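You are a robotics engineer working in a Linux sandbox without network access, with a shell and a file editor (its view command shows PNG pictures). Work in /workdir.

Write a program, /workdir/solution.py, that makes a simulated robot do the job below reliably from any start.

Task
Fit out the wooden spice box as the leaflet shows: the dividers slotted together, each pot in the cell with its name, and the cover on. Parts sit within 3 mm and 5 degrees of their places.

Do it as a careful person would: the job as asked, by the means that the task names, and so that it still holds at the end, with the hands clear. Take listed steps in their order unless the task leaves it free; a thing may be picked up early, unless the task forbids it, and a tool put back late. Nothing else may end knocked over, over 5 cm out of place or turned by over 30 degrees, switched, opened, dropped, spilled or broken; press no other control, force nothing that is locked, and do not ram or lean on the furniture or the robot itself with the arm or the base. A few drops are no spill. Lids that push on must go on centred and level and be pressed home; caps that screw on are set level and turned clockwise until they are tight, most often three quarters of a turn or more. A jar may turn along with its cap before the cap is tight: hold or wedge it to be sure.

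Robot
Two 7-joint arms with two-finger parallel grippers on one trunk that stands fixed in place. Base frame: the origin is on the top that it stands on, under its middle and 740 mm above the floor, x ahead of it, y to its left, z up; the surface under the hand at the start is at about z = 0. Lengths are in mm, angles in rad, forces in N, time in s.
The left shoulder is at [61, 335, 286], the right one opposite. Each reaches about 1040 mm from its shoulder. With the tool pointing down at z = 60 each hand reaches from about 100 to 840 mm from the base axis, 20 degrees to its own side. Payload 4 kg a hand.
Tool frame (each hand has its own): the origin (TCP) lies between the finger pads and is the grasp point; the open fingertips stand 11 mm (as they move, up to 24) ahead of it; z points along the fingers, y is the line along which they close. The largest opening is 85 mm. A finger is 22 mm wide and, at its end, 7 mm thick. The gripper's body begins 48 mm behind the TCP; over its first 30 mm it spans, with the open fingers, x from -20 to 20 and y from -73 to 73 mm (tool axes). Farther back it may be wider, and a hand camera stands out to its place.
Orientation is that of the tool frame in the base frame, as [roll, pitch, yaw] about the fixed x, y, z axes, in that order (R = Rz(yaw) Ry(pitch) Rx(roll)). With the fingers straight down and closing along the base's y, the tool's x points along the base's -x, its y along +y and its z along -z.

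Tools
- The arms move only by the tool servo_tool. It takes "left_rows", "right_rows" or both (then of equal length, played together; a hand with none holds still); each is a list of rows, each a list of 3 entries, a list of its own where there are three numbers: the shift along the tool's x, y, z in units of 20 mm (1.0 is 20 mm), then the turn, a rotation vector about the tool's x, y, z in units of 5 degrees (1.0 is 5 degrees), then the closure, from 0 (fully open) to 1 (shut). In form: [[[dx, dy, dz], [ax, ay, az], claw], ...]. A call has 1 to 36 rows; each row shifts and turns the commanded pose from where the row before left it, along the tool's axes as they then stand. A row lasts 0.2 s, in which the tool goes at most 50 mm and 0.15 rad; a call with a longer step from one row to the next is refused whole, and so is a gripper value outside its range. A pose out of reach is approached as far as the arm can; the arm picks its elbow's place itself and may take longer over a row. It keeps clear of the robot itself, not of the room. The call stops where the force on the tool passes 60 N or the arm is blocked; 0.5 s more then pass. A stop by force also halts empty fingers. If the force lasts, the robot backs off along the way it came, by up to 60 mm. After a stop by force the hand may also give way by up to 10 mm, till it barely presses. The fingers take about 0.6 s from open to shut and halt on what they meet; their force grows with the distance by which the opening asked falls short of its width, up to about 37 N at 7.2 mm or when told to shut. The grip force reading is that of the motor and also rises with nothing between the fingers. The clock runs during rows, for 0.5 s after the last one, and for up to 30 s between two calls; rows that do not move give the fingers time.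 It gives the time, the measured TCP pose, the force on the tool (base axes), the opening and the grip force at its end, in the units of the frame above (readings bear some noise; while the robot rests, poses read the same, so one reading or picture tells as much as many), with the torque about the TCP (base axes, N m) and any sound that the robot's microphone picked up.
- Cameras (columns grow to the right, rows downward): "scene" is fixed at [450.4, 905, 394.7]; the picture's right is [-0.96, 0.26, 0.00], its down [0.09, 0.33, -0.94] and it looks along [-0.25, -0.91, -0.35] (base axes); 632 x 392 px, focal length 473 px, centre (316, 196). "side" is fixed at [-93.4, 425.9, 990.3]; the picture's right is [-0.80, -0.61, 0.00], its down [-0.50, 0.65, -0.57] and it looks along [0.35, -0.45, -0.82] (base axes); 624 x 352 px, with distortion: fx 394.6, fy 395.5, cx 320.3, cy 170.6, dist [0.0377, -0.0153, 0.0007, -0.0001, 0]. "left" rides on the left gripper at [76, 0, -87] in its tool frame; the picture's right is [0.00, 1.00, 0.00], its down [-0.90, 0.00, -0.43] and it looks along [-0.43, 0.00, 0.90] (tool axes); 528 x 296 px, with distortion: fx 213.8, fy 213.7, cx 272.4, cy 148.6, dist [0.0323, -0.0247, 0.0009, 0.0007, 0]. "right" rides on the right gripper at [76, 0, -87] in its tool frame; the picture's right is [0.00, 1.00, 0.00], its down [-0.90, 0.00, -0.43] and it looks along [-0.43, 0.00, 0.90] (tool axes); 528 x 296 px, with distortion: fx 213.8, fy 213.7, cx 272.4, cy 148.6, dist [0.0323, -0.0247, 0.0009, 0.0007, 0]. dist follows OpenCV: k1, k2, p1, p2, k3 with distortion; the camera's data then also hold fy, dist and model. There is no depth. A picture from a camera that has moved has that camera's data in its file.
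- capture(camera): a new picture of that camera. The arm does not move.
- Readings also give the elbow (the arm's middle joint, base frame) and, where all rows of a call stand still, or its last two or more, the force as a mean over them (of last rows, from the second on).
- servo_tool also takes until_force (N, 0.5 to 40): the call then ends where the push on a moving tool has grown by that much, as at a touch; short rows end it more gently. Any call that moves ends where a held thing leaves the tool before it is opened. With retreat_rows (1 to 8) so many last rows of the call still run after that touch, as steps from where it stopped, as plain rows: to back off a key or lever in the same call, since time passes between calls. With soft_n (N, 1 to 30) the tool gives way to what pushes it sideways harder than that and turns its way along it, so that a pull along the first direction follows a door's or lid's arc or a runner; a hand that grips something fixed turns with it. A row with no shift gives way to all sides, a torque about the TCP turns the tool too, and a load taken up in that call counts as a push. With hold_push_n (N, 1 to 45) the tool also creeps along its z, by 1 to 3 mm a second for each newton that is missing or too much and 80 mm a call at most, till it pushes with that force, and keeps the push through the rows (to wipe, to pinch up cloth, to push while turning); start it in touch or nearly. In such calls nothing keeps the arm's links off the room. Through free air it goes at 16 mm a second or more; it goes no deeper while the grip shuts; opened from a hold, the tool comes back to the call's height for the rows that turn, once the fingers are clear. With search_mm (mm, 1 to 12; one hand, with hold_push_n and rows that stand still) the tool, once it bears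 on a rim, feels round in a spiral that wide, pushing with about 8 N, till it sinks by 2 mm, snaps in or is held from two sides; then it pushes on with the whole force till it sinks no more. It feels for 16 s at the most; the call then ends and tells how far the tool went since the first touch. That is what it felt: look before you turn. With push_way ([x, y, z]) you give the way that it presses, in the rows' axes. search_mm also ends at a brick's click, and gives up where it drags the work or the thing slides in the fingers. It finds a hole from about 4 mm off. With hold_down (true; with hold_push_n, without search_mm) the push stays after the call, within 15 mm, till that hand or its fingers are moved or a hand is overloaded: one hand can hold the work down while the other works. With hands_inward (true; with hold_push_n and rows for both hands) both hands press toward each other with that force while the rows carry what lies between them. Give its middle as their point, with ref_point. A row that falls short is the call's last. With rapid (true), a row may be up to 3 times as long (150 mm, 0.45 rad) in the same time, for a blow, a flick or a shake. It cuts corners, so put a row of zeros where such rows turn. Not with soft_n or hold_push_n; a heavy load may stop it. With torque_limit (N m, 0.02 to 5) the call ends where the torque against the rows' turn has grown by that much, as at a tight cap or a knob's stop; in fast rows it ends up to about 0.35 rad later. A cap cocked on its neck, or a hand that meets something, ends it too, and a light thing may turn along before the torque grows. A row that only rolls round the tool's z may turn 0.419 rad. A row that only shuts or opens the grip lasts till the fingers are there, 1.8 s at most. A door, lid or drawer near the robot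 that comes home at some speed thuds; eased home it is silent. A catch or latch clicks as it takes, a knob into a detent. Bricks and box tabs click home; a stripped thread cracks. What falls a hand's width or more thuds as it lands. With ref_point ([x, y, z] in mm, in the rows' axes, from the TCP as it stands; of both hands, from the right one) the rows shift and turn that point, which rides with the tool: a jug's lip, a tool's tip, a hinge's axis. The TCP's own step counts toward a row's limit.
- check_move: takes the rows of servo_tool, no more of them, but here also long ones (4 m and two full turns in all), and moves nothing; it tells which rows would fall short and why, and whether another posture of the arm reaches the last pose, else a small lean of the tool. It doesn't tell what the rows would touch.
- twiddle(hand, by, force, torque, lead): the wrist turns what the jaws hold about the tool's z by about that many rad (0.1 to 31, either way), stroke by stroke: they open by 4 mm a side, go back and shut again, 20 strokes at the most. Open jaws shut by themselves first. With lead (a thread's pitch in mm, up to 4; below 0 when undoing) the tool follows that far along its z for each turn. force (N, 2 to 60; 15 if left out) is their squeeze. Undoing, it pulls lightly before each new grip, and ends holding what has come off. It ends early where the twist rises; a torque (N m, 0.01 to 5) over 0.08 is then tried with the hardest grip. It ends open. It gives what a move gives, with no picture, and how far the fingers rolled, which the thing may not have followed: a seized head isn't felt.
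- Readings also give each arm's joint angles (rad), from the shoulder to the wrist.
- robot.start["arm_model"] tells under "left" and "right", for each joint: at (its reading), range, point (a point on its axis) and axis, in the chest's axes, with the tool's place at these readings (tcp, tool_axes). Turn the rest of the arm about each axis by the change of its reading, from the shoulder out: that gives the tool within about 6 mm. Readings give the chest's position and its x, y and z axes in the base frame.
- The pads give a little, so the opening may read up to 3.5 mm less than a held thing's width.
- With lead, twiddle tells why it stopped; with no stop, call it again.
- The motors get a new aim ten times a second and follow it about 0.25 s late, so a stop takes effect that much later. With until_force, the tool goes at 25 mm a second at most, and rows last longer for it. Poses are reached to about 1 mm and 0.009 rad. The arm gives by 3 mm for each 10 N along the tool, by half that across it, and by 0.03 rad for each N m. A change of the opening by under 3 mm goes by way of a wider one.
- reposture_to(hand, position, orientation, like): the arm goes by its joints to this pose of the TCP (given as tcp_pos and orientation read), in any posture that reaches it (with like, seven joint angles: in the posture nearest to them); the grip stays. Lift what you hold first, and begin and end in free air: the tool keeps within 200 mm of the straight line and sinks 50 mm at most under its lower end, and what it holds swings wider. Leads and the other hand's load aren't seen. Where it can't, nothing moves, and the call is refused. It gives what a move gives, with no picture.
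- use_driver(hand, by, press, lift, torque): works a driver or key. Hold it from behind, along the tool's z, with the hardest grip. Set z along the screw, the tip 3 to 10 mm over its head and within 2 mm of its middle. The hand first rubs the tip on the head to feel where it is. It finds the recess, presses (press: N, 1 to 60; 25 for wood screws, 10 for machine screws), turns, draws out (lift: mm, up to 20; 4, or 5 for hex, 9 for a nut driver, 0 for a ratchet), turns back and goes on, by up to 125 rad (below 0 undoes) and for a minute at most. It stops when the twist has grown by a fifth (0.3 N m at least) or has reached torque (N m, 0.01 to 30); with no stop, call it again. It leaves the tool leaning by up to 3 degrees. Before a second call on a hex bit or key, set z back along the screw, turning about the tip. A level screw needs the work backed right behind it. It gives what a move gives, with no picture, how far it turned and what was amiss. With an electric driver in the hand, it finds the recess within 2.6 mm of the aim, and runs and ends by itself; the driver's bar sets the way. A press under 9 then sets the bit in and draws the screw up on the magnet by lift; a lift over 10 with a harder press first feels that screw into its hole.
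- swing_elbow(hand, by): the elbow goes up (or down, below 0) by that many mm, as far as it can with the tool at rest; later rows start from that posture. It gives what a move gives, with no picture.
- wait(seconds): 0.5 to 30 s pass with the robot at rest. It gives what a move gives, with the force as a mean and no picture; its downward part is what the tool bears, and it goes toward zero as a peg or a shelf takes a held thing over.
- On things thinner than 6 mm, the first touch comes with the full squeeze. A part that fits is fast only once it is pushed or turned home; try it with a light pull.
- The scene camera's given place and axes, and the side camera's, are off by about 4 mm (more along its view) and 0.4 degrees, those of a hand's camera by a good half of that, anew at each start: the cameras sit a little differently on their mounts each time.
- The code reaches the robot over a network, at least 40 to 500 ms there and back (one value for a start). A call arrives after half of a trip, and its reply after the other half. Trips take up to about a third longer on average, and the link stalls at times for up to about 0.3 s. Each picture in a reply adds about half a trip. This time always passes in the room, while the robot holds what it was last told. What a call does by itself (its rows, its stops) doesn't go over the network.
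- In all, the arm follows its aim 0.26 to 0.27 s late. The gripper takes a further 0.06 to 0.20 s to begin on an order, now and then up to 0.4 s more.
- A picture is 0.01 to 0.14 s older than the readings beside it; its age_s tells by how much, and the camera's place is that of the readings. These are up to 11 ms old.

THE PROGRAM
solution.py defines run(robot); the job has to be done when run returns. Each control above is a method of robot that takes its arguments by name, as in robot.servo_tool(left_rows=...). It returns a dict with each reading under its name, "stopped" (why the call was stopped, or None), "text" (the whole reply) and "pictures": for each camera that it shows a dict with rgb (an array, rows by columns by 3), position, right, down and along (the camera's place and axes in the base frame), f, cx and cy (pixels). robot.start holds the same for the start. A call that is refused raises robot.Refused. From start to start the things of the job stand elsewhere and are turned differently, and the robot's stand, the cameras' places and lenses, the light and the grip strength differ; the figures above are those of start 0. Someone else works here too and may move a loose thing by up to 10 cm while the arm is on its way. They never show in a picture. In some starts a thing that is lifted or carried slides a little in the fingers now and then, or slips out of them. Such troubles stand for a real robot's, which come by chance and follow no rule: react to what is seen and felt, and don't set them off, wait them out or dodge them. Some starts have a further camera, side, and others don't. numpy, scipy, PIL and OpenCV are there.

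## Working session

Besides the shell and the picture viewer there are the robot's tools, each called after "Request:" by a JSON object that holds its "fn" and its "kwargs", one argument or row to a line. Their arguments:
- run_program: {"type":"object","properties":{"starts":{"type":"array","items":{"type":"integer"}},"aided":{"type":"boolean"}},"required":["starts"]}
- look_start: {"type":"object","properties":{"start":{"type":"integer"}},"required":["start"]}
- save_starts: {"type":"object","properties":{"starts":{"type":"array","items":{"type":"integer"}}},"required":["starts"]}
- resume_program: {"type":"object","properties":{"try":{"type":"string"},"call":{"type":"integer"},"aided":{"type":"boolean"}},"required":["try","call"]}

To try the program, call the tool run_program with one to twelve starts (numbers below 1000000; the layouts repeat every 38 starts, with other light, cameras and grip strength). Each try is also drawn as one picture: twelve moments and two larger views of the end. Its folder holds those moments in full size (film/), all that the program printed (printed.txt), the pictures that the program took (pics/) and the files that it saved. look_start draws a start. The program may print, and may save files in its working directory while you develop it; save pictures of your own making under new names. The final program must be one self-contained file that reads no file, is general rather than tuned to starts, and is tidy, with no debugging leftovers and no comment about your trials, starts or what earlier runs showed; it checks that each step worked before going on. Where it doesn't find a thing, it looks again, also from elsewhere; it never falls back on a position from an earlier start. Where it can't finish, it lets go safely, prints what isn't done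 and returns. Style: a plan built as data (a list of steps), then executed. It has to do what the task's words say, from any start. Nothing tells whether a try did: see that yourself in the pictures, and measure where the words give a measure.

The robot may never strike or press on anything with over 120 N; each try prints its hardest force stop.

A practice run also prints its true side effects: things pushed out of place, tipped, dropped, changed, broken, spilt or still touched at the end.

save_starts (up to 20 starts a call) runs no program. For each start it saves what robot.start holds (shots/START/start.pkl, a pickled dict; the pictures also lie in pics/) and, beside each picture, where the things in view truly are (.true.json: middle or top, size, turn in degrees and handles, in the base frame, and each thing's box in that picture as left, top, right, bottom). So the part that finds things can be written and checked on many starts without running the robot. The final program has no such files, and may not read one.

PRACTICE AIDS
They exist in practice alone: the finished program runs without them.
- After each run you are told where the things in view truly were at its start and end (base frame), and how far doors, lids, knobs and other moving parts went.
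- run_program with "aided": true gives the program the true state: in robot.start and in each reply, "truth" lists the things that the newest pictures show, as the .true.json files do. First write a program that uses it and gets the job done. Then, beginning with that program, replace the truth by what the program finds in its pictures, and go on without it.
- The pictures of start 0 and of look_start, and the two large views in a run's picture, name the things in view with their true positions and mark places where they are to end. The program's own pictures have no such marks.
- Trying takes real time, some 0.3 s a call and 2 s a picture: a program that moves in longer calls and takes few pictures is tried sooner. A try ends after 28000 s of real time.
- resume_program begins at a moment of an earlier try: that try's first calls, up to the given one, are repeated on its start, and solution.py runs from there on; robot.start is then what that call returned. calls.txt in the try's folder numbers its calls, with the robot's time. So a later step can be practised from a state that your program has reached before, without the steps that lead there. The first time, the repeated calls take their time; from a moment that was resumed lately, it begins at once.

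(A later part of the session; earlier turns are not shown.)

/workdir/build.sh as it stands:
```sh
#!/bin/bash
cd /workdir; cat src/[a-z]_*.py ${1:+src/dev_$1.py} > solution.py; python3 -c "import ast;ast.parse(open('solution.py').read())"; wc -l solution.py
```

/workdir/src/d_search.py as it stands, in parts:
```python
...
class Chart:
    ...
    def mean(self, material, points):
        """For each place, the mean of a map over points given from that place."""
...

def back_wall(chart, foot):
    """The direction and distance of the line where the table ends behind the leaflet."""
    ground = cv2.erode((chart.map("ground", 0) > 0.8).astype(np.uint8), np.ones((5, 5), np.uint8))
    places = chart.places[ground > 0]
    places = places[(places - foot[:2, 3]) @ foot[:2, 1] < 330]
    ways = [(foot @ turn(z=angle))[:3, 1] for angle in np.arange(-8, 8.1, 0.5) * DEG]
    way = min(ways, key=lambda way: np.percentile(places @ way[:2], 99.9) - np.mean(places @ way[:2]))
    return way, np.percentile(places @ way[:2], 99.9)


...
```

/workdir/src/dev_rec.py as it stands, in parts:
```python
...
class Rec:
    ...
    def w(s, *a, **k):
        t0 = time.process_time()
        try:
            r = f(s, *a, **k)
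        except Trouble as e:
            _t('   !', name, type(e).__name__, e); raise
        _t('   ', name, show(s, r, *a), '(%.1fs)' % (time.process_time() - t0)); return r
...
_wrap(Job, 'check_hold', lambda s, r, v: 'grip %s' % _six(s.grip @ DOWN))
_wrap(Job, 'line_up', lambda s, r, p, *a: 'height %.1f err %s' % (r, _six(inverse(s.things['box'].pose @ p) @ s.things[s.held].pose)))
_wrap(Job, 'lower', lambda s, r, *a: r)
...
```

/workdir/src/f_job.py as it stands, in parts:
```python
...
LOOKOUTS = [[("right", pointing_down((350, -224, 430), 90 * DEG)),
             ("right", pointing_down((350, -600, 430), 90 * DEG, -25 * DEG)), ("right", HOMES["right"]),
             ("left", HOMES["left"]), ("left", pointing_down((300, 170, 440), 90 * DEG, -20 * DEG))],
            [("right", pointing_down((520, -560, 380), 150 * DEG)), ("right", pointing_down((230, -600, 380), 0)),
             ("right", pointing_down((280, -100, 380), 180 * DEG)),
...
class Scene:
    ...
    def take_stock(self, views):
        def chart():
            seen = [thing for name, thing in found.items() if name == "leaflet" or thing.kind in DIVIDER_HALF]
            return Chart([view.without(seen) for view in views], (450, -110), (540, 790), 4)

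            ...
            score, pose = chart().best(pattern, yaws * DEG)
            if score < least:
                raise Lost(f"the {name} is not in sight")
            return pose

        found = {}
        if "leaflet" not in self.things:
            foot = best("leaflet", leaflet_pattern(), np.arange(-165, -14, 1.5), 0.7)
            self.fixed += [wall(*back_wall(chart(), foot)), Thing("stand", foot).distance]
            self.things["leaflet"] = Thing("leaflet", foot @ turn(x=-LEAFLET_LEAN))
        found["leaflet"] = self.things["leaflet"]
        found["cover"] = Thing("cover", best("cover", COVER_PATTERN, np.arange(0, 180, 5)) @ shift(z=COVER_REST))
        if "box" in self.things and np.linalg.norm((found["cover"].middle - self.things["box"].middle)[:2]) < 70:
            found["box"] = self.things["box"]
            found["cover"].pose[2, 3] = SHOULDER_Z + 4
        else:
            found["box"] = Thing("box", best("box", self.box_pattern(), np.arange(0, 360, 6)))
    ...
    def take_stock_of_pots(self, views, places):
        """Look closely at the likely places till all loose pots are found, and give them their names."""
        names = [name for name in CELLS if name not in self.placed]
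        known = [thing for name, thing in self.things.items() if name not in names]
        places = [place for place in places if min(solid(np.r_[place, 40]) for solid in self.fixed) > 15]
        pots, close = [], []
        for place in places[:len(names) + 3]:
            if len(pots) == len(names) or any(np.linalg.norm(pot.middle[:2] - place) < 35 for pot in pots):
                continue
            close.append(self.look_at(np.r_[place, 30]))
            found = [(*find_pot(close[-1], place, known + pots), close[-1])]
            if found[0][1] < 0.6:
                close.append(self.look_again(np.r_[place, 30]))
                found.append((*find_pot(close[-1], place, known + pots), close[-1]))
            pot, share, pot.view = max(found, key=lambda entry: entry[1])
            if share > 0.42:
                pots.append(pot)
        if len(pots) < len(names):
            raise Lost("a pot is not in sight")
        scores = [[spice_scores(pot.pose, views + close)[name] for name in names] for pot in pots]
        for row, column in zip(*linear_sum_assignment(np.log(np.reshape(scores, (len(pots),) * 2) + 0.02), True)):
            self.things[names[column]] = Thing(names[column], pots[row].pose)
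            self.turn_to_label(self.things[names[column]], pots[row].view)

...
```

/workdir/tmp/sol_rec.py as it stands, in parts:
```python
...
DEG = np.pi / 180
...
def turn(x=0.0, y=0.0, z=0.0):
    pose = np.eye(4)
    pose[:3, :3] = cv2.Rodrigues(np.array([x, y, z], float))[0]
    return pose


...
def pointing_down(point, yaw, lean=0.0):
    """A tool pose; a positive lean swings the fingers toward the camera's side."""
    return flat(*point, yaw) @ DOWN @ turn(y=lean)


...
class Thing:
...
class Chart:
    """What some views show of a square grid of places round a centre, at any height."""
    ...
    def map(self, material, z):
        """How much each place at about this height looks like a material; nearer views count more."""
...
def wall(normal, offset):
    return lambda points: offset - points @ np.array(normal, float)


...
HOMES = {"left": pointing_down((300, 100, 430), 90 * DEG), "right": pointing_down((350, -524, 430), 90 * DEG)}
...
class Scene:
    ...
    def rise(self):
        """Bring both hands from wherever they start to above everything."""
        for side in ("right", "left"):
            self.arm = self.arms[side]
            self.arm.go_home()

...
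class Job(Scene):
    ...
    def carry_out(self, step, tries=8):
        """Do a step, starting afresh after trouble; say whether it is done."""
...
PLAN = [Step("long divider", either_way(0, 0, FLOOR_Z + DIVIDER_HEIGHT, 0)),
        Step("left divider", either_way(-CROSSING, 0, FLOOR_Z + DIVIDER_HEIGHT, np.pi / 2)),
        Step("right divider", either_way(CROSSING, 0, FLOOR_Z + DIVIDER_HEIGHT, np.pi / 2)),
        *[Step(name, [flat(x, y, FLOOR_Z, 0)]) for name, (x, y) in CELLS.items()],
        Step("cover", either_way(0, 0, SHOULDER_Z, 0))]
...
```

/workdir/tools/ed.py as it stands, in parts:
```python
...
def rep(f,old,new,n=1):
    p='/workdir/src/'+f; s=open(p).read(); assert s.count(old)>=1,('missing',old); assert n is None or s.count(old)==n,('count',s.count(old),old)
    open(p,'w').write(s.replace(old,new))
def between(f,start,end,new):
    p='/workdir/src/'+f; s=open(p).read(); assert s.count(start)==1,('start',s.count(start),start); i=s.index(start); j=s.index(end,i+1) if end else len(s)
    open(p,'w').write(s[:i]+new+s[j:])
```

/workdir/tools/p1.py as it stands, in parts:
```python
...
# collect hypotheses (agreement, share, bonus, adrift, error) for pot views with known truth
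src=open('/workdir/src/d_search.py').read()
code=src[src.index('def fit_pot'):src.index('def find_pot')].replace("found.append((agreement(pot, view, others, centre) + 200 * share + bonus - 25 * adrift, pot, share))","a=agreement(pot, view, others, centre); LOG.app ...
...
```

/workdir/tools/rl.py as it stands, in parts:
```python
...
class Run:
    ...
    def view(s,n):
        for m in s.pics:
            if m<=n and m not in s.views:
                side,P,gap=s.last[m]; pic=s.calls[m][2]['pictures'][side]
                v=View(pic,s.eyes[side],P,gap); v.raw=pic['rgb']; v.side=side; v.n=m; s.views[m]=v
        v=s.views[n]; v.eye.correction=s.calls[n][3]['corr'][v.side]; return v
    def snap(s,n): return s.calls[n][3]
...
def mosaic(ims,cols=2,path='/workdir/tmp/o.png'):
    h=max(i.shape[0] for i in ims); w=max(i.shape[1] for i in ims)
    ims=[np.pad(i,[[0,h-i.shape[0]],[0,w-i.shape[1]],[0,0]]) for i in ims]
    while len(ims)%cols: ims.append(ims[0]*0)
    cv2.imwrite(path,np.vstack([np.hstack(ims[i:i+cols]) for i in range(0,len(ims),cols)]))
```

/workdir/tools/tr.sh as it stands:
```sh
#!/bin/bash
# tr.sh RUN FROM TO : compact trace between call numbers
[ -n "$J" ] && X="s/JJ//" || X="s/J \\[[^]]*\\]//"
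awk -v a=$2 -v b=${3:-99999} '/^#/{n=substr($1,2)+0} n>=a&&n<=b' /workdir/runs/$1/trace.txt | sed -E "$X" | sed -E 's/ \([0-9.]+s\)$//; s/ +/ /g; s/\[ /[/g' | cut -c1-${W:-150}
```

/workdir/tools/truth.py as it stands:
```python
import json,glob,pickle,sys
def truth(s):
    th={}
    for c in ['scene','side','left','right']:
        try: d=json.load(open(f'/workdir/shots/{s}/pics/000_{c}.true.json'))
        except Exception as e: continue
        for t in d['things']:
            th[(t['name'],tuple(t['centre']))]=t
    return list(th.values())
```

View /workdir/tmp/o.png

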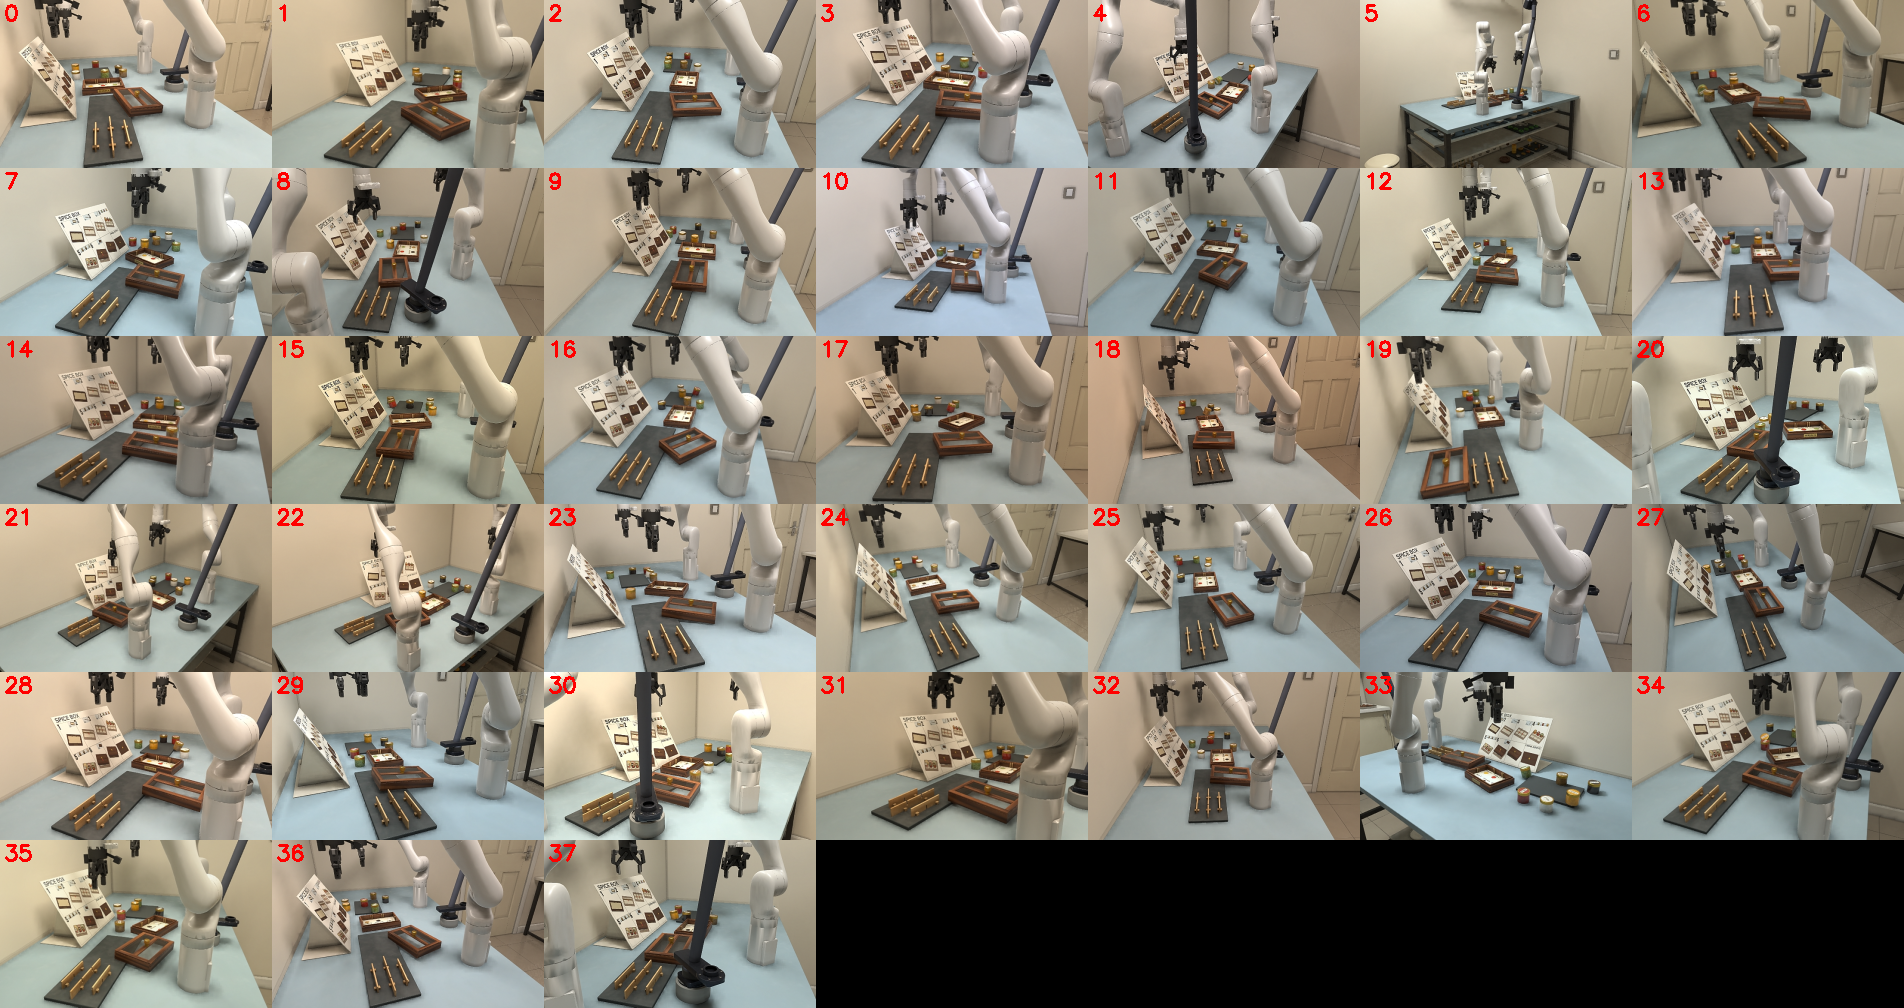

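```bash
cd /workdir/tools; cat rl.py; sed -n 1,110p ../src/c_sight.py
```

```text
"""helpers for recorded runs"""
from lib import *
import glob
class Run:
    def __init__(s,name):
        s.dir=glob.glob(f'/workdir/runs/{name}')[0]; s.calls=[]
        with open(s.dir+'/rec.pkl','rb') as f:
            while True:
                try: s.calls.append(pickle.load(f))
                except (EOFError,pickle.UnpicklingError): break
        s.start=s.calls[0][2]; s.eyes={'left':Eye(),'right':Eye()}; s.views={}; s.last={}
        last={'left':s.start,'right':s.start}
        for n,(name,k,r,snap) in enumerate(s.calls):
            if name=='capture':
                side=k['camera']; rd=last[side]; P=shift(*rd[side+'_tcp_pos']); P[:3,:3]=Rotation.from_euler('xyz',rd[side+'_orientation']).as_matrix()
                s.last[n]=(side,P,rd[side+'_finger_gap'])
            elif n and not isinstance(r,str):
                last[k.get('hand') or ('left' if 'left_rows' in k else 'right')]=r
        s.pics=sorted(s.last)
    def view(s,n):
        for m in s.pics:
            if m<=n and m not in s.views:
                side,P,gap=s.last[m]; pic=s.calls[m][2]['pictures'][side]
                v=View(pic,s.eyes[side],P,gap); v.raw=pic['rgb']; v.side=side; v.n=m; s.views[m]=v
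        v=s.views[n]; v.eye.correction=s.calls[n][3]['corr'][v.side]; return v
    def snap(s,n): return s.calls[n][3]
    def things(s,n): return {k:Thing(kind,P.copy()) for k,(kind,P) in s.calls[n][3]['things'].items()}
    def after(s,n): return s.things(min([m for m in s.pics if m>n] or [n]))
    def truth(s,n):
        t=s.calls[n][2].get('truth',[]); return t.get('things',[]) if isinstance(t,dict) else t
def mosaic(ims,cols=2,path='/workdir/tmp/o.png'):
    h=max(i.shape[0] for i in ims); w=max(i.shape[1] for i in ims)
    ims=[np.pad(i,[[0,h-i.shape[0]],[0,w-i.shape[1]],[0,0]]) for i in ims]
    while len(ims)%cols: ims.append(ims[0]*0)
    cv2.imwrite(path,np.vstack([np.hstack(ims[i:i+cols]) for i in range(0,len(ims),cols)]))
# ---------------------------------------------------------------------------------------------
# Pictures
# ---------------------------------------------------------------------------------------------
def fingertip(gap):
    """How far the fingertips stand ahead of the TCP at this opening."""
    return float(np.interp(gap, [0, 25, 50, 70, 85], [23.8, 22.8, 19.8, 15.5, 11.0]))


def finger_outlines(gap):
    """Corners round the fingers and their links, in the tool frame."""
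    parts = ([(12, -1, 1), (12, 8, 1), (12, -1, -38), (12, 16, -38)],
             [(14, 0, -36), (14, 20, -34), (20, -8, -55), (20, 42, -50), (20, 42, -75), (20, -8, -75)])
    return [[(face * x, side * (gap / 2 + out), fingertip(gap) + z) for x, out, z in part for face in (-1, 1)]
            for part in parts for side in (-1, 1)]


def tones(rgb):
    """Warmth, greenness and brightness of colours, on a log scale."""
    red, green, blue = np.moveaxis(np.log(rgb + 12.0), -1, 0)
    return np.stack([red - blue, green - (red + blue) / 2, np.log((rgb.mean(-1) + 12.0) / 140)], -1)


# Against a grey table: least and most warmth, the greenness at each, its spread, least and most brightness.
PALETTE = {"table": (-0.06, 0.05, 0.0, 0.0, 0.025, -0.8, 0.3),
           "board": (0.06, 0.16, -0.005, -0.01, 0.022, -1.6, -0.4),
           "walnut": (0.4, 0.85, -0.06, -0.065, 0.035, -1.4, -0.2),
           "beech": (0.45, 0.85, 0.02, 0.025, 0.028, -1.2, 0.25),
           "paper": (0.2, 0.35, -0.005, 0.005, 0.025, -0.25, 0.8),
           "brass": (0.6, 1.4, 0.13, 0.29, 0.06, -0.9, 0.4),
           "turmeric": (1.1, 2.8, 0.2, 0.85, 0.12, -0.6, 0.2),
           "chilli": (0.5, 1.9, -0.2, -0.47, 0.08, -0.9, -0.1),
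           "cardamom": (0.3, 0.8, 0.13, 0.36, 0.05, -0.9, 0.1),
           "salt": (0.15, 0.26, -0.02, -0.025, 0.02, -0.4, 0.8),
           "mustard": (0.25, 0.45, -0.045, -0.06, 0.03, -1.7, -0.5),
           "cumin": (0.5, 1.05, 0.02, 0.12, 0.035, -0.9, -0.2)}
TONE_RANGES = np.array([PALETTE[name] for name in MATERIALS], np.float32)


def likeness(tone, material):
    """From 0 to 1, how well tones suit a material, given by name or by numbers."""
    number = MATERIALS.index(material) if isinstance(material, str) else material
    cold, warm, green_cold, green_warm, spread, dark, light = np.moveaxis(TONE_RANGES[number], -1, 0)
    warmth, green, bright = np.moveaxis(tone, -1, 0)
    nearest = np.clip(warmth, cold, warm)
    off = (((warmth - nearest) / (0.025 + 0.15 * np.abs(nearest))) ** 2
           + ((green - green_cold - (green_warm - green_cold) * (nearest - cold) / (warm - cold)) / spread) ** 2
           + ((bright - np.clip(bright, dark, light)) / 0.15) ** 2)
    return np.exp(-off / 2)


def background(tone):
    return np.maximum(likeness(tone, "table"), likeness(tone, "board"))


class Eye:
    """What is learnt about one hand's camera: how it really sits, and its colour cast."""

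    def __init__(self):
        self.correction, self.calibrated = np.eye(4), False
        self.mounts, self.casts = [], []

    @property
    def mount(self):
        """The camera's nominal place on the tool, with the noise of the readings averaged out."""
        return self.mounts[0] @ twist(np.mean([untwist(inverse(self.mounts[0]) @ m) for m in self.mounts], 0))


class View:
    def __init__(self, picture, eye, tool, gap):
        self.eye = eye
        axes = np.array([picture["right"], picture["down"], picture["along"]]).T
        self.given = shift(*picture["position"])
        self.given[:3, :3] = Rotation.from_matrix(axes).as_matrix()
        eye.mounts.append(inverse(tool) @ self.given)
        self.focal = np.array([picture["f"], picture.get("fy", picture["f"])])
        self.centre = np.array([picture["cx"], picture["cy"]])
        self.lens = picture.get("dist", [0.0] * 5)
        self.free = np.ones(picture["rgb"].shape[:2], np.uint8)
        self.hide([carry(self.tool, corners) for corners in finger_outlines(gap)])
        self.rgb = self.balanced(picture["rgb"].astype(np.float32))
        self.images = {}

    @property
    def camera(self):
        return self.given @ self.eye.correction

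    @property
    def origin(self):
        return self.camera[:3, 3]

    @property
    def tool(self):
        """The tool's pose, finer than the arm reads it."""
        return self.given @ inverse(self.eye.mount)

    def hide(self, solids):
        """Leave out the pixels behind some convex solids, each given by its corners."""
        clear = np.ones_like(self.free)
        for corners in solids:
            between = np.linspace(corners[:, None], corners[None], 12).reshape(-1, 3)
            pixels, depth = self.project(between, limit=1.7)
            if depth.max() > 10:
                cv2.fillConvexPoly(clear, cv2.convexHull(pixels[depth > 10].round().astype(np.int32)), 0)
        self.free = self.free & cv2.erode(clear, np.ones((5, 5), np.uint8), borderValue=0)

    def without(self, things):
        view = copy.copy(self)
        view.hide([corners for thing in things for corners in thing.corners])
        return view
```

```bash
cd /workdir/tools; sed -n 110,240p ../src/c_sight.py; cat > w1.py <<'E'
from rl import *
ims=[]
for name in sys.argv[1:]:
    r=Run(name); vs=[r.view(n) for n in r.pics if 'survey' in r.snap(n)['who'][-1]][:5]
    ch=Chart(vs,(450,-110),(540,790),4)
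    m=ch.map('table',0); g=ch.map('ground',0)
    im=(np.dstack([m,g,g])*255).astype(np.uint8)[::-1,::-1].copy()
    for y in range(-800,700,200):
        c=int((ch.ys[-1]-y)/4); cv2.line(im,(c,0),(c,8),(0,0,255),1); cv2.putText(im,str(y),(c-14,20),0,0.33,(0,0,255),1)
    cv2.putText(im,name,(4,260),0,0.5,(0,0,255),1); ims.append(im)
mosaic(ims,3)
E
python3 w1.py 015_start13 015_start19 015_start3 015_start32 015_start8 015_start9 012_start4 012_start2 013_start27
```

```text
    def balanced(self, rgb):
        """The picture scaled so that the table, which is the bluest large area, is mid grey."""
        smooth = cv2.blur(rgb, (5, 5))[self.free > 0]
        smooth = smooth[(smooth.min(-1) > 0.6 * np.median(smooth)) & (smooth.max(-1) < 252)]
        warmth = np.log(smooth[:, 0] / smooth[:, 2])
        self.eye.casts.append(np.percentile(warmth, 5))
        bluest = max(np.median(self.eye.casts), np.percentile(warmth, 0.5))
        return rgb * (128 / np.median(smooth[warmth < bluest + 0.04], axis=0)).astype(np.float32)

    def looks_like(self, material):
        """An image of how well each pixel suits a material; "ground" and "stuff" are each other's opposites."""
        if material not in self.images:
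            tone = tones(self.rgb)
            if material in ("ground", "stuff"):
                like = np.abs(background(tone) - (material == "stuff"))
            else:
                like = likeness(tone, material)
            self.images[material] = cv2.GaussianBlur(like.astype(np.float32), (0, 0), 0.7)
        return self.images[material]

    def project(self, points, limit=1.6):
        """Pixels of points in the base frame, and their depths."""
        local = carry(inverse(self.camera), points)
        x, y = np.moveaxis(local[..., :2] / np.maximum(local[..., 2:], 1.0), -1, 0)
        k1, k2, p1, p2, k3 = self.lens
        r2 = np.minimum(x * x + y * y, limit ** 2)
        scale = 1 + r2 * (k1 + r2 * (k2 + r2 * k3))
        bent = np.stack([x * scale + 2 * p1 * x * y + p2 * (r2 + 2 * x * x),
                         y * scale + p1 * (r2 + 2 * y * y) + 2 * p2 * x * y], -1)
        return bent * self.focal + self.centre, local[..., 2]

    def sample(self, image, points):
        """An image's values at points in the base frame, and whether each point is in the picture."""
        pixels, depth = self.project(points)
        pixels = np.where(depth[..., None] > 20, pixels, -9).astype(np.float32)
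        rows = pixels.reshape(-1, pixels.shape[-2], 2)
        values = cv2.remap(image, rows, None, cv2.INTER_LINEAR, borderMode=cv2.BORDER_REPLICATE)
        seen = cv2.remap(self.free, rows, None, cv2.INTER_NEAREST) > 0
        return values.reshape(depth.shape + image.shape[2:]), seen.reshape(depth.shape)


# ---------------------------------------------------------------------------------------------
# Fitting a shape's edges to pictures
# ---------------------------------------------------------------------------------------------
ON_TABLE = np.array([30, 30, 0.02, 1e-4, 1e-4, 0.3])         # how far each of the six ways may give
PROPPED = np.array([30, 30, 8, 0.08, 0.08, 0.3])
ANYHOW = np.array([30, 30, 30, 0.3, 0.3, 0.3])
MOUNT_ERROR = np.array([2.5, 2.5, 4.0, 0.005, 0.005, 0.005])


def find_edges(view, thing, others, reach):
    """Look across each visible edge of a thing, by up to reach pixels, for the edge in the picture.

    Gives the edges' points, the directions across them in pixels per mm, the misses in pixels,
    and weights, which are zero where no fitting edge shows.
    """
    eye = view.origin
    points, tangents = thing.shape.edges(carry(inverse(thing.pose), eye))
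    points, tangents = carry(thing.pose, points), tangents @ thing.pose[:3, :3].T
    seen = view.sample(view.free, points)[1]
    points, across = points[seen], unit(np.cross(tangents[seen], points[seen] - eye))
    if not seen.any():
        return points, across, np.zeros(0), np.zeros(0)
    pixels = view.project(points)[0]
    along = unit(view.project(points + 0.1 * tangents[seen])[0] - pixels)
    moved = view.project(points + 0.1 * across)[0] - pixels
    scale = 10 * np.abs(along[:, 0] * moved[:, 1] - along[:, 1] * moved[:, 0]) + 1e-6
    pixel = across / scale[:, None]
    rays = points + np.array([-2, -0.05, 0.05, 2])[:, None, None] * pixel - eye
    depth, material, upward, owner = (a.reshape(4, -1) for a in cast([thing, *others], eye, rays.reshape(-1, 3)))
    face = material * 2 + (upward > 0.7)
    front = depth[1:3].min(0)
    keep = ((np.abs(front - 1) * np.linalg.norm(rays[1], axis=-1) < 2.5) & (face[1] != face[2])
            & (face[0] == face[1]) & (face[2] == face[3]) & (owner[1:3] == 0).any(0))
    if not keep.any():
        return points[keep], across[keep], np.zeros(0), np.zeros(0)
    points, pixel, material, upward = points[keep], pixel[keep], material[1:3, keep], upward[1:3, keep]
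    steps = np.arange(-reach - 3, reach + 3.1, 0.5)
    rgb, seen = view.sample(view.rgb, points[:, None] + steps[:, None] * pixel[:, None])
    slope = 2 * gaussian_filter1d(rgb, 1.4, axis=1, order=1)
    strength = np.linalg.norm(slope, axis=-1)
    tone = tones(rgb)
    like = likeness(tone[None], material[..., None])
    like = np.where(material[..., None] == 0, 1 - like[::-1], like)
    suits = (0.2 + np.roll(like[0], 4, 1)) * (0.2 + np.roll(like[1], -4, 1)) / 1.44
    shaded = (material[0] == material[1])[:, None]
    suits *= np.where(shaded, 0.5 * (slope.sum(-1) * (upward[1] - upward[0])[:, None] > 0), 1)
    peak = (strength >= np.roll(strength, 1, 1)) & (strength >= np.roll(strength, -1, 1)) & (np.abs(steps) <= reach)
    worth = suits * strength / (strength + 15) * (peak & seen & np.roll(seen, 4, 1) & np.roll(seen, -4, 1))
    best = (worth * np.exp(-0.5 * (steps / reach) ** 2)).argmax(1).clip(1, len(steps) - 2)
    each = np.arange(len(best))
    before, top, after = (strength[each, best + k] for k in (-1, 0, 1))
    miss = steps[best] + 0.25 * ((after - before) / (2 * top - before - after + 1e-6)).clip(-1, 1)
    return points, (across * scale[:, None])[keep], miss, worth[each, best] * (top > 3)


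def fit(thing, views, others=(), freedom=ON_TABLE, reaches=(6, 4, 2.5, 2), axes=None, calibrate=None):
    """Move a thing till its edges lie on those in the views; with calibrate, correct that eye too.

    The freedom counts along axes, by default the base frame's in the thing's middle. Gives the
    share of the thing's visible edges that were found in place.
    """
    start = axes = shift(*thing.middle) if axes is None else axes
    offset, found = inverse(axes) @ thing.pose, 0.0
    for reach in reaches:
        slopes, misses, weights = [], [], []
        for view in views:
            points, across, miss, weight = find_edges(view, thing, others, reach)
            slope = [np.c_[across @ pose[:3, :3], np.cross(points - pose[:3, 3], across) @ pose[:3, :3]]
                     for pose in (axes, view.camera)]
            slopes.append(np.c_[slope[0], -slope[1] * (view.eye is calibrate)])
            misses.append(miss)
            weights.append(weight)
        slope, miss, weight = np.vstack(slopes), np.concatenate(misses), np.concatenate(weights)
        if len(miss) < 12:
            return 0.0
        drift = np.r_[untwist(inverse(start) @ axes), untwist(calibrate.correction if calibrate else np.eye(4))]
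        stiffness, step = 1 / np.r_[freedom, MOUNT_ERROR] ** 2, np.zeros(12)
        for width in reach * np.array([0.8, 0.5, 0.35, 0.25, 0.25]):
            trust = weight / (1 + ((miss - slope @ step) / width) ** 2) ** 2
            step = np.linalg.solve((slope.T * trust) @ slope + np.diag(stiffness),
                                   (slope.T * trust) @ miss - stiffness * drift)
        axes = axes @ twist(step[:6])
        thing.pose = axes @ offset
        if calibrate:
            calibrate.correction = calibrate.correction @ twist(step[6:])
        found = np.mean((np.abs(miss - slope @ step) < 1) & (weight > 0.06))
    return found
```

View /workdir/tmp/o.png

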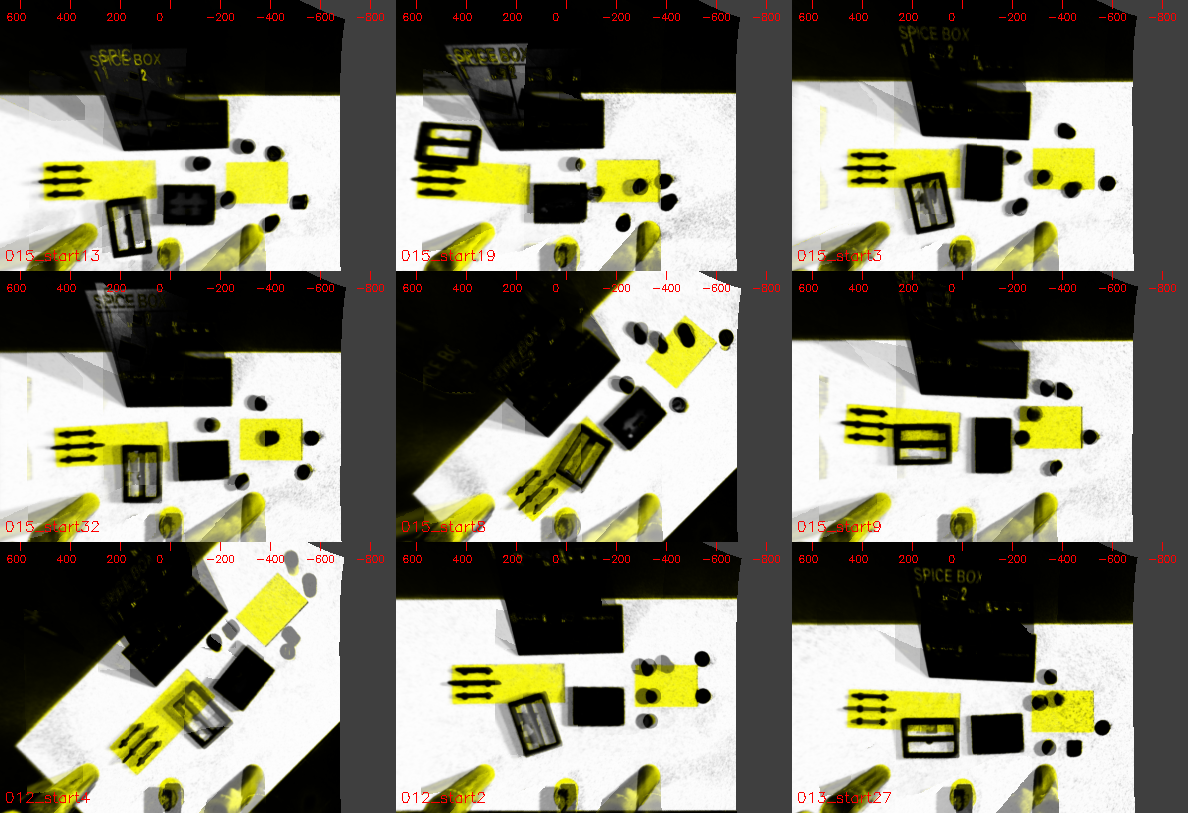

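```bash
cd /workdir; J=1 bash tools/tr.sh 015_start13 9 17 | head -12; head -2 runs/015_start{13,3,32,8,9}/printed.txt | cut -c1-150
```

```text
#9 24s use>go>go l[14] [437.3 -48.3 700.3] F [-0.4 -1.1 -1. ] gap 85.3 J [0.6 -0. -0.2 1.1 -0. 1. 0. ] 
#10 27s survey>go>go r[9] [348.6 -222.9 428.6] F [-0.2 -0.4 -0.1] gap 85.4 J [-0. 0. -0.4 1.5 0. 1.7 -1.9] 
#11 27s PIC right run>carry_out>survey
#12 29s go>go>straighten r[0] [348.6 -223.3 428.6] F [1. 0.6 -0.3] gap 85.4 J [-0. -0. -0.4 1.5 0. 1.7 -1.9] 
#13 34s survey>go>go r[13] [349.8 -599.5 429.5] F [-0.1 -0.8 0.2] gap 85.4 J [-1. 0.5 -0.1 1. -0.2 2. -0.8] 
#14 34s PIC right run>carry_out>survey
#15 36s survey>go>go r[6] [350.7 -522.6 429. ] F [0.6 -0.8 -1. ] gap 85.4 J [-0.7 0.1 -0.2 1.4 0. 1.7 -1. ] 
#16 36s PIC right run>carry_out>survey
Traceback (most recent call last):
 File "solution.py", line 1791, in run
 _run(rec)
 ~~~~^^^^^
==> runs/015_start13/printed.txt <==
Traceback (most recent call last):

==> runs/015_start3/printed.txt <==
Traceback (most recent call last):

==> runs/015_start32/printed.txt <==
Traceback (most recent call last):

==> runs/015_start8/printed.txt <==
Traceback (most recent call last):

==> runs/015_start9/printed.txt <==
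Traceback (most recent call last):
```

```bash
cd /workdir/tools; cat dry.py; cat dryall.sh; cat ed.py
```

```text
from lib import *
from truth import truth
import time,types,sys
class Fake:
    class Refused(Exception): pass
    def __init__(s,st):
        s.start=st; s.r=dict(st); s.job=None; s.rows=0; s.calls=0; s.pics=0; s.minroom=1e9
    def servo_tool(s,left_rows=None,right_rows=None,until_force=None):
        side='left' if left_rows else 'right'; a=s.job.arms[side]; a.reading=s.r; P=a.pose; stop=None; rows=left_rows or right_rows
        assert len(rows)<=36; s.rows+=len(rows); s.calls+=1
        for d,w,c in rows:
            d=np.array(d)*20; w=np.array(w)*5*DEG; assert np.linalg.norm(d)<=50 and np.linalg.norm(w)<=.15,(d,w)
            P=P@twist(np.r_[d,w]); j=s.job
            if until_force and j.held and (P[:3,:3]@d)[2]<0:
                t=j.things[j.held]; foot=carry(P@j.grip,[0,0,t.shape.low[2]]); foot[2]-=POT_RADIUS*np.sin(tilt_of(P@j.grip))*(t.kind in CELLS); inb=np.linalg.norm(foot[:2]-j.things['box'].pose[:2,3])<90
                if foot[2]<((SHOULDER_Z if t.kind=='cover' else FLOOR_Z) if inb else 0): stop='force'; break
        r=dict(s.r); r[side+'_tcp_pos']=P[:3,3]; r[side+'_orientation']=Rotation.from_matrix(P[:3,:3]).as_euler('xyz'); r['stopped']=stop
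        r[side+'_elbow']=a.elbow(a.wrist(P)); r[side+'_finger_gap']=max(85*(1-c),s.width if c==1 else 0); r[side+'_ft_force']=[0,0,0]; r[side+'_joint angles']=a.joints(P); s.r=r
        return r
    def reposture_to(s,hand,position,orientation,like):
        a=s.job.arms[hand]; r=dict(s.r); r[hand+'_tcp_pos']=position; r[hand+'_orientation']=orientation; s.r=a.reading=r; r[hand+'_elbow']=a.elbow(a.wrist(a.pose)); r[hand+'_joint angles']=like; return r
def _look(a): a.robot.pics+=1; return types.SimpleNamespace(tool=a.pose)
Arm.look=_look
class Dry(Job):
    def sits(s,step):
        t=s.things[step.name]; b=s.things['box']
        if t.kind in DIVIDER_HALF: s.look_again(t.middle,170)
        s.placed[step.name]=min(step.places,key=lambda p:np.abs(b.pose@p-t.pose)[:3,:3].sum()); t.pose=b.pose@s.placed[step.name]; return True
    def locate(s,n,v): s.robot.width=HANDLING[KINDS[n]].width if n!='box' else getattr(s.robot,'width',0)
    def refine(s,*a,**k): return 1
    def turn_to_label(s,*a): pass
    def check_hold(s,v): s.things[s.held].pose=v.tool@s.grip
    def calibrate(s):
        if s.arm.eye.calibrated: return
        for h,sl,ro in ((200,.3,-1.5),(200,.75,0),(140,.35,0),(180,.3,1.5)): s.look_at(s.things['box'].middle,h,sl,ro,[s.arm])
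        s.arm.eye.calibrated=True
    def take_stock(s,views):
        if s.things: return
        T=s.T; sh=iter(['left divider','right divider']); rng=s.rng
        L=[t for t in T if 'leaflet' in t['name']][0]; F=tpose(L)@shift(y=-96.5); s.things['leaflet']=Thing('leaflet',F@turn(x=-LEAFLET_LEAN))
        a=round((L['yaw']+90)/45)*45*DEG; w=np.array([np.cos(a),np.sin(a),0]); s.fixed+=[wall(w,w@F[:3,3]+215),Thing('stand',F).distance]
        for t in true_things(T):
            n={'long':'long divider'}.get(t.kind,t.kind) if t.kind!='short' else next(sh)
            if t.kind in CELLS and t.t['tilt']: t.pose=flat(*t.t['centre'],rng.uniform(0,6.3))@turn(y=t.t['tilt']*DEG)@shift(z=-POT_HEIGHT/2)
            elif t.kind in CELLS: t.pose=t.pose@turn(z=rng.uniform(0,6.3))
            s.things[n]=t
        C=Chart([],(450,-110),(540,790),4); P=np.dstack([C.places,np.zeros(C.places.shape[:2])]); ok=(P@w<w@F[:3,3]+200)&(P@w>w@F[:3,3]-630)
        for t in T:
            l=np.abs(carry(inverse(tpose(t)),P)); ok&=~((l[...,0]<t['size'][0]/2)&(l[...,1]<t['size'][1]/2))
        C.maps['table',0]=ok*1.; s.table=C
        for n in CELLS: s.look_at(s.things[n].middle)
    def pick_up(s,step):
        g=super().pick_up(step); lean=np.degrees(np.arccos(-s.arm.pose[2,2]))
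        s.log.append(step.name[:4]+':'+s.arm.side[0]+('/%d'%lean if lean>3 else '')); return g
    def set_aside(s,g): s.log[-1]+='*'; super().set_aside(g)
import os
if os.environ.get('WHY'):
  _r=Arm.route
  def route(a,s,e,S):
    p=_r(a,s,e,S)
    if p is None:
        print('NOROUTE',a.side,s[:3,3],s[:3,2],'roll %.1f'%a.roll(s),'->',e[:3,3],e[:3,2],'roll %.1f'%a.roll(e))
        for rb in(0,1):
            P=np.array([s]+a.sweep(shift(z=max(0,150-s[2,3]))@s,shift(z=max(0,150-e[2,3]))@e,rb)[::2]+[e]); R=np.array([a.room(P,[x],a.balls) for x in S])
            print('   ',a.reaches(P)*1,R.min(0).astype(int),R.argmin(0))
    return p
  Arm.route=route
for n in map(int,sys.argv[1:]):
    R=Fake(pickle.load(open(f'/workdir/shots/{n%38}/start.pkl','rb'))); J=Dry(R); R.job=J; J.T=truth(n%38); J.rng=np.random.default_rng(n); J.log=[]; t0=time.time()
    J.rise(); ok=all(J.carry_out(st) for st in PLAN); J.stand_clear()
    print(n,'OK' if ok else 'FAIL',' '.join(J.log),'| %ds %d calls %d pics cpu %.0f'%(R.rows*.2+R.calls*.8,R.calls,R.pics,time.time()-t0),flush=True)
cd /workdir/tools; export OMP_NUM_THREADS=1; o=${1:-0}; (python3 -W ignore dry.py $(seq $o 2 $((o+37))) > ../tmp/d0.txt 2>&1 & python3 -W ignore dry.py $(seq $((o+1)) 2 $((o+37))) > ../tmp/d1.txt 2>&1; wait); cat ../tmp/d0.txt ../tmp/d1.txt | uniq -c | sed -E 's/ [a-z]+:[lr]\b( |$)/ /g; s/ [a-z]+:[lr]\b( |$)/ /g; s/ [a-z]+:[lr] / /g; s/\|.*//; s/  +/ /g' | grep -vE '^ 1 [0-9]+ OK *$'
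"""edit helper: rep(file, old, new) / between(file, start, end, new)"""
def rep(f,old,new,n=1):
    p='/workdir/src/'+f; s=open(p).read(); assert s.count(old)>=1,('missing',old); assert n is None or s.count(old)==n,('count',s.count(old),old)
    open(p,'w').write(s.replace(old,new))
def between(f,start,end,new):
    p='/workdir/src/'+f; s=open(p).read(); assert s.count(start)==1,('start',s.count(start),start); i=s.index(start); j=s.index(end,i+1) if end else len(s)
    open(p,'w').write(s[:i]+new+s[j:])
```

```bash
cd /workdir/tools; python3 - <<'E'
from ed import *
between('d_search.py','def back_wall(chart, foot):','# ------','''def walls(chart, foot):
    """The walls where the table ends behind the leaflet and to its right."""
    ground = cv2.erode((chart.map("ground", 0) > 0.8).astype(np.uint8), np.ones((5, 5), np.uint8))
    places = np.c_[chart.places[ground > 0], np.zeros(ground.sum())]
    places = places[(places - foot[:3, 3]) @ foot[:3, 1] < 330]
    ways = [(foot @ turn(z=angle))[:3, 1] for angle in np.arange(-8, 8.1, 0.5) * DEG]
    back = min(ways, key=lambda way: np.percentile(places @ way, 99.9) - np.mean(places @ way))
    return [(way, np.percentile(places @ way, 99.9)) for way in (back, np.cross(back, [0, 0, 1]))]


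''')
rep('f_job.py','''[wall(*back_wall(chart(), foot)), Thing("stand", foot).distance]''','''[wall(*side) for side in walls(chart(), foot)] + [Thing("stand", foot).distance]''')
rep('f_job.py','''("right", pointing_down((350, -600, 430), 90 * DEG, -25 * DEG)), ("right", HOMES["right"]),''','''("right", pointing_down((350, -540, 430), 90 * DEG, 30 * DEG)), ("right", HOMES["right"]),''')
rep('f_job.py','''pointing_down((520, -560, 380), 150 * DEG)), ("right", pointing_down((230, -600, 380), 0))''','''pointing_down((450, -540, 380), 150 * DEG)), ("right", pointing_down((230, -580, 380), 0))''')
rep('f_job.py','''        places = [place for place in places if min(solid(np.r_[place, 40]) for solid in self.fixed) > 15]
''','''        places = places[np.min([solid(np.c_[places, np.full(len(places), 40)]) for solid in self.fixed], 0) > 15]
''')
rep('dev_rec.py',"""'height %.1f err %s' % (r, _six""","""'height %s err %s' % (r if r is None else round(r, 1), _six""")
s=open('dry.py').read()
s=s.replace("s.fixed+=[wall(w,w@F[:3,3]+215),","v=np.cross(w,[0,0,1]); s.fixed+=[wall(w,w@F[:3,3]+215),wall(v,v@F[:3,3]+float(os.environ.get('SW',790))),").replace("ok=(P@w<w@F[:3,3]+200)&","ok=(P@v<v@F[:3,3]+780)&(P@w<w@F[:3,3]+200)&")
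open('dry.py','w').write(s)
E
grep -n "pot_places" -A3 ../src/f_job.py | head -20; bash dryall.sh 0
```

```text
200:        self.take_stock_of_pots(views, pot_places(self.table, found.values()))
201-
202-    def take_stock_of_pots(self, views, places):
203-        """Look closely at the likely places till all loose pots are found, and give them their names."""
--
260:            places = pot_places(Chart([view.without([self.things["leaflet"]])], pot.middle[:2], 170, 3), others)
261-            for found, share in (find_pot(view, place, others, name) for place in places[:2]):
262-                unmoved = np.linalg.norm(found.middle - pot.middle) < 10
263-                if share > 0.3 and unmoved or share > 0.45 and spice_scores(found.pose, [view])[name] > 0.1:
 1 0 OK must:l/9 
 1 2 OK salt:r/9 
 1 4 OK turm:r/19 chil:r* chil:r/30* card:r* card:r/30* salt:r/30 
 1 6 OK card:r* card:r/30* salt:r/10 must:r/16 
 1 8 OK must:r/9 
 1 10 OK left:l/10 chil:r/20 
 1 12 OK turm:r/9 salt:r/18 must:r* must:r/30* 
 1 14 OK salt:r/20 must:r/17 
 1 16 OK must:r 
 1 18 OK must:r/10 cumi:r/4 
 1 20 OK chil:r/9 
 1 22 OK must:r 
 1 24 OK left:l/9 salt:r/9 must:r/15 cumi:l/10 
 1 26 OK must:l 
 1 28 OK must:r 
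 1 30 OK turm:r/10 chil:r/17 
 1 32 OK long:r/20 left:r/9 must:r/9 cumi:r/30 
 1 34 OK turm:l/15 salt:r/9 cumi:r/10 
 1 36 OK must:r/10 
 1 1 OK card:r/9 salt:r/16 
 1 3 OK long:r/10 left:r/10 chil:l/9 card:l/10 salt:r/9 
 1 5 OK chil:r/9 
 1 7 OK card:r/10 
 1 9 OK left:l/9 card:r/10 cumi:r/20 
 1 11 OK chil:r/10 
 1 13 OK long:r/29 left:r/30 righ:l/9 card:r/10 salt:r/15* salt:r* salt:r/44* cumi:r/29 
 1 15 OK chil:r/18 card:r/10 
 1 17 OK turm:r/9 chil:r/18 salt:r/10 
 1 19 OK left:l/10 turm:r/7 card:l/20 cumi:l/30 
 1 21 OK left:l/10 card:r/9 
 1 23 OK salt:r/8 must:r/10 cumi:r/10 
 1 25 OK turm:r/9 salt:r/9 cumi:r/19 
 1 27 OK long:l/10 left:r/9 chil:r/29* chil:r/30* card:r/9 must:r/9 cumi:r/29 
 1 29 OK must:r/9 
 1 31 OK turm:r/16 salt:r/9 
 1 33 OK card:r/17 must:r/20 
 1 35 OK turm:r/10 
 1 37 OK turm:r/12 chil:r/10 
```

```bash
cd /workdir/tools; cat > smoke.py <<'E'
"""replay recorded replies (arguments ignored) through the current source, till the record ends or the call names differ"""
from rl import *
class End(BaseException): pass
class Rep:
    class Refused(Exception): pass
    def __init__(s,r): s.start=r.start; s.c=r.calls; s.n=0
    def __getattr__(s,name):
        def call(**k):
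            s.n+=1
            if s.n>=len(s.c) or s.c[s.n][0]!=name: raise End
            return s.c[s.n][2]
        return call
for name in sys.argv[1:]:
    R=Rep(Run(name)); J=Job(R)
    try:
        J.rise()
        for st in PLAN: J.carry_out(st)
    except End: print(name,'ended at call',R.n,'of',len(R.c),list(J.things))
E
python3 smoke.py 015_start13 015_start8 && cd .. && ./build.sh rec
```

```text
015_start13 ended at call 14 of 17 []
015_start8 ended at call 14 of 17 []
1794 solution.py
```

Request:
{"fn": "run_program", "kwargs": {
  "starts": [13,19],
  "aided": true
}}

```text
start 13: the program ran to its end; ended at 840 s after 374 calls; force stops 0; side effects: none; picture: runs/017_start13/film.png
truly, at the start (base frame, mm): wooden spice box middle [185.0, -80.0, 19.0], turned -90.0 degrees; long divider middle [271.0, 395.0, 25.0], turned -89.0 degrees; short divider middle [223.0, 394.0, 25.0], turned -89.0 degrees; short divider middle [319.0, 396.0, 25.0], turned -89.0 degrees; turmeric pot middle [208.0, -241.0, 36.0], turned -126.0 degrees; chilli pot middle [404.0, -313.0, 24.0], turned 0.0 degrees; cardamom pot middle [340.0, -141.0, 24.0], turned -43.0 degrees; salt pot middle [196.0, -526.0, 25.0], turned 1.0 degrees; mustard pot middle [378.0, -437.0, 24.0], turned 46.0 degrees; cumin pot middle [120.0, -419.0, 24.0], turned 96.0 degrees; glazed cover middle [100.0, 153.0, 36.0], turned -173.0 degrees; spice box leaflet middle [492.0, -25.0, 133.0], turned -88.0 degrees; jar board middle [265.0, -350.0, 6.0], turned -90.0 degrees
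truly, at the end (base frame, mm): wooden spice box middle [185.0, -80.0, 19.0], turned -90.0 degrees; long divider middle [185.0, -81.0, 21.0], turned 90.0 degrees; short divider middle [194.0, -112.0, 37.0], turned 2.0 degrees; short divider middle [185.0, -48.0, 21.0], turned -180.0 degrees; turmeric pot middle [208.0, -241.0, 36.0], turned -126.0 degrees; chilli pot middle [404.0, -313.0, 24.0], turned 0.0 degrees; cardamom pot middle [340.0, -141.0, 24.0], turned -43.0 degrees; salt pot middle [196.0, -526.0, 25.0], turned 1.0 degrees; mustard pot middle [378.0, -437.0, 24.0], turned 46.0 degrees; cumin pot middle [120.0, -419.0, 24.0], turned 96.0 degrees; glazed cover middle [100.0, 153.0, 36.0], turned -173.0 degrees
The long divider is in its place.
The left divider is in its place.
right divider: the right divider doesn't go in
right divider: the right divider is not between the fingers
the right divider is not between the fingers
right divider: the right divider is not where it was
right divider: the right divider is not where it was
right divider: the right divider has moved
right divider: the right divider is not where it was
right divider: the right divider is not where it was
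right divider: the right divider is not where it was
Not done: right divider, turmeric, chilli, cardamom, salt, mustard, cumin, cover
clock 840 calls 374 cpu 144

start 19: the program ran to its end; ended at 1023 s after 496 calls; force stops 0; side effects: none; picture: runs/017_start19/film.png
truly, at the start (base frame, mm): wooden spice box middle [185.0, 20.0, 19.0], turned -90.0 degrees; long divider middle [273.0, 488.0, 25.0], turned -93.0 degrees; short divider middle [225.0, 491.0, 25.0], turned -93.0 degrees; short divider middle [320.0, 485.0, 25.0], turned -93.0 degrees; turmeric pot middle [269.0, -404.0, 28.0], turned -5.0 degrees; chilli pot middle [250.0, -298.0, 36.0], turned 1.0 degrees; cardamom pot middle [189.0, -420.0, 24.0], turned -105.0 degrees; salt pot middle [331.0, -56.0, 24.0], turned 0.0 degrees; mustard pot middle [223.0, -134.0, 36.0], turned -98.0 degrees; cumin pot middle [112.0, -235.0, 24.0], turned -132.0 degrees; glazed cover middle [411.0, 446.0, 36.0], turned -94.0 degrees; spice box leaflet middle [487.0, 59.0, 133.0], turned -89.0 degrees; jar board middle [265.0, -250.0, 6.0], turned -90.0 degrees; divider board middle [266.0, 368.0, 11.0], turned -93.0 degrees
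truly, at the end (base frame, mm): wooden spice box middle [186.0, 22.0, 19.0], turned -91.0 degrees; long divider middle [186.0, 22.0, 21.0], turned 89.0 degrees; short divider middle [187.0, 54.0, 21.0], turned -1.0 degrees; short divider middle [186.0, -9.0, 21.0], turned 179.0 degrees; turmeric pot middle [220.0, 85.0, 32.0], turned -88.0 degrees; chilli pot middle [218.0, 21.0, 32.0], turned -91.0 degrees; cardamom pot middle [218.0, -43.0, 32.0], turned -93.0 degrees; salt pot middle [155.0, 88.0, 32.0], turned -91.0 degrees; mustard pot middle [154.0, 23.0, 32.0], turned -91.0 degrees; cumin pot middle [154.0, -41.0, 32.0], turned -91.0 degrees; glazed cover middle [185.0, 23.0, 61.0], turned -91.0 degrees
long divider: the long divider is not between the fingers
the long divider is not between the fingers
The long divider is in its place.
left divider: the left divider doesn't go in
The left divider is in its place.
right divider: the right divider is not between the fingers
the right divider is not between the fingers
The right divider is in its place.
The turmeric is in its place.
The chilli is in its place.
The cardamom is in its place.
The salt is in its place.
mustard: the mustard is not between the fingers
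the mustard is not between the fingers
The mustard is in its place.
The cumin is in its place.
The cover is in its place.
clock 1022 calls 496 cpu 129
```

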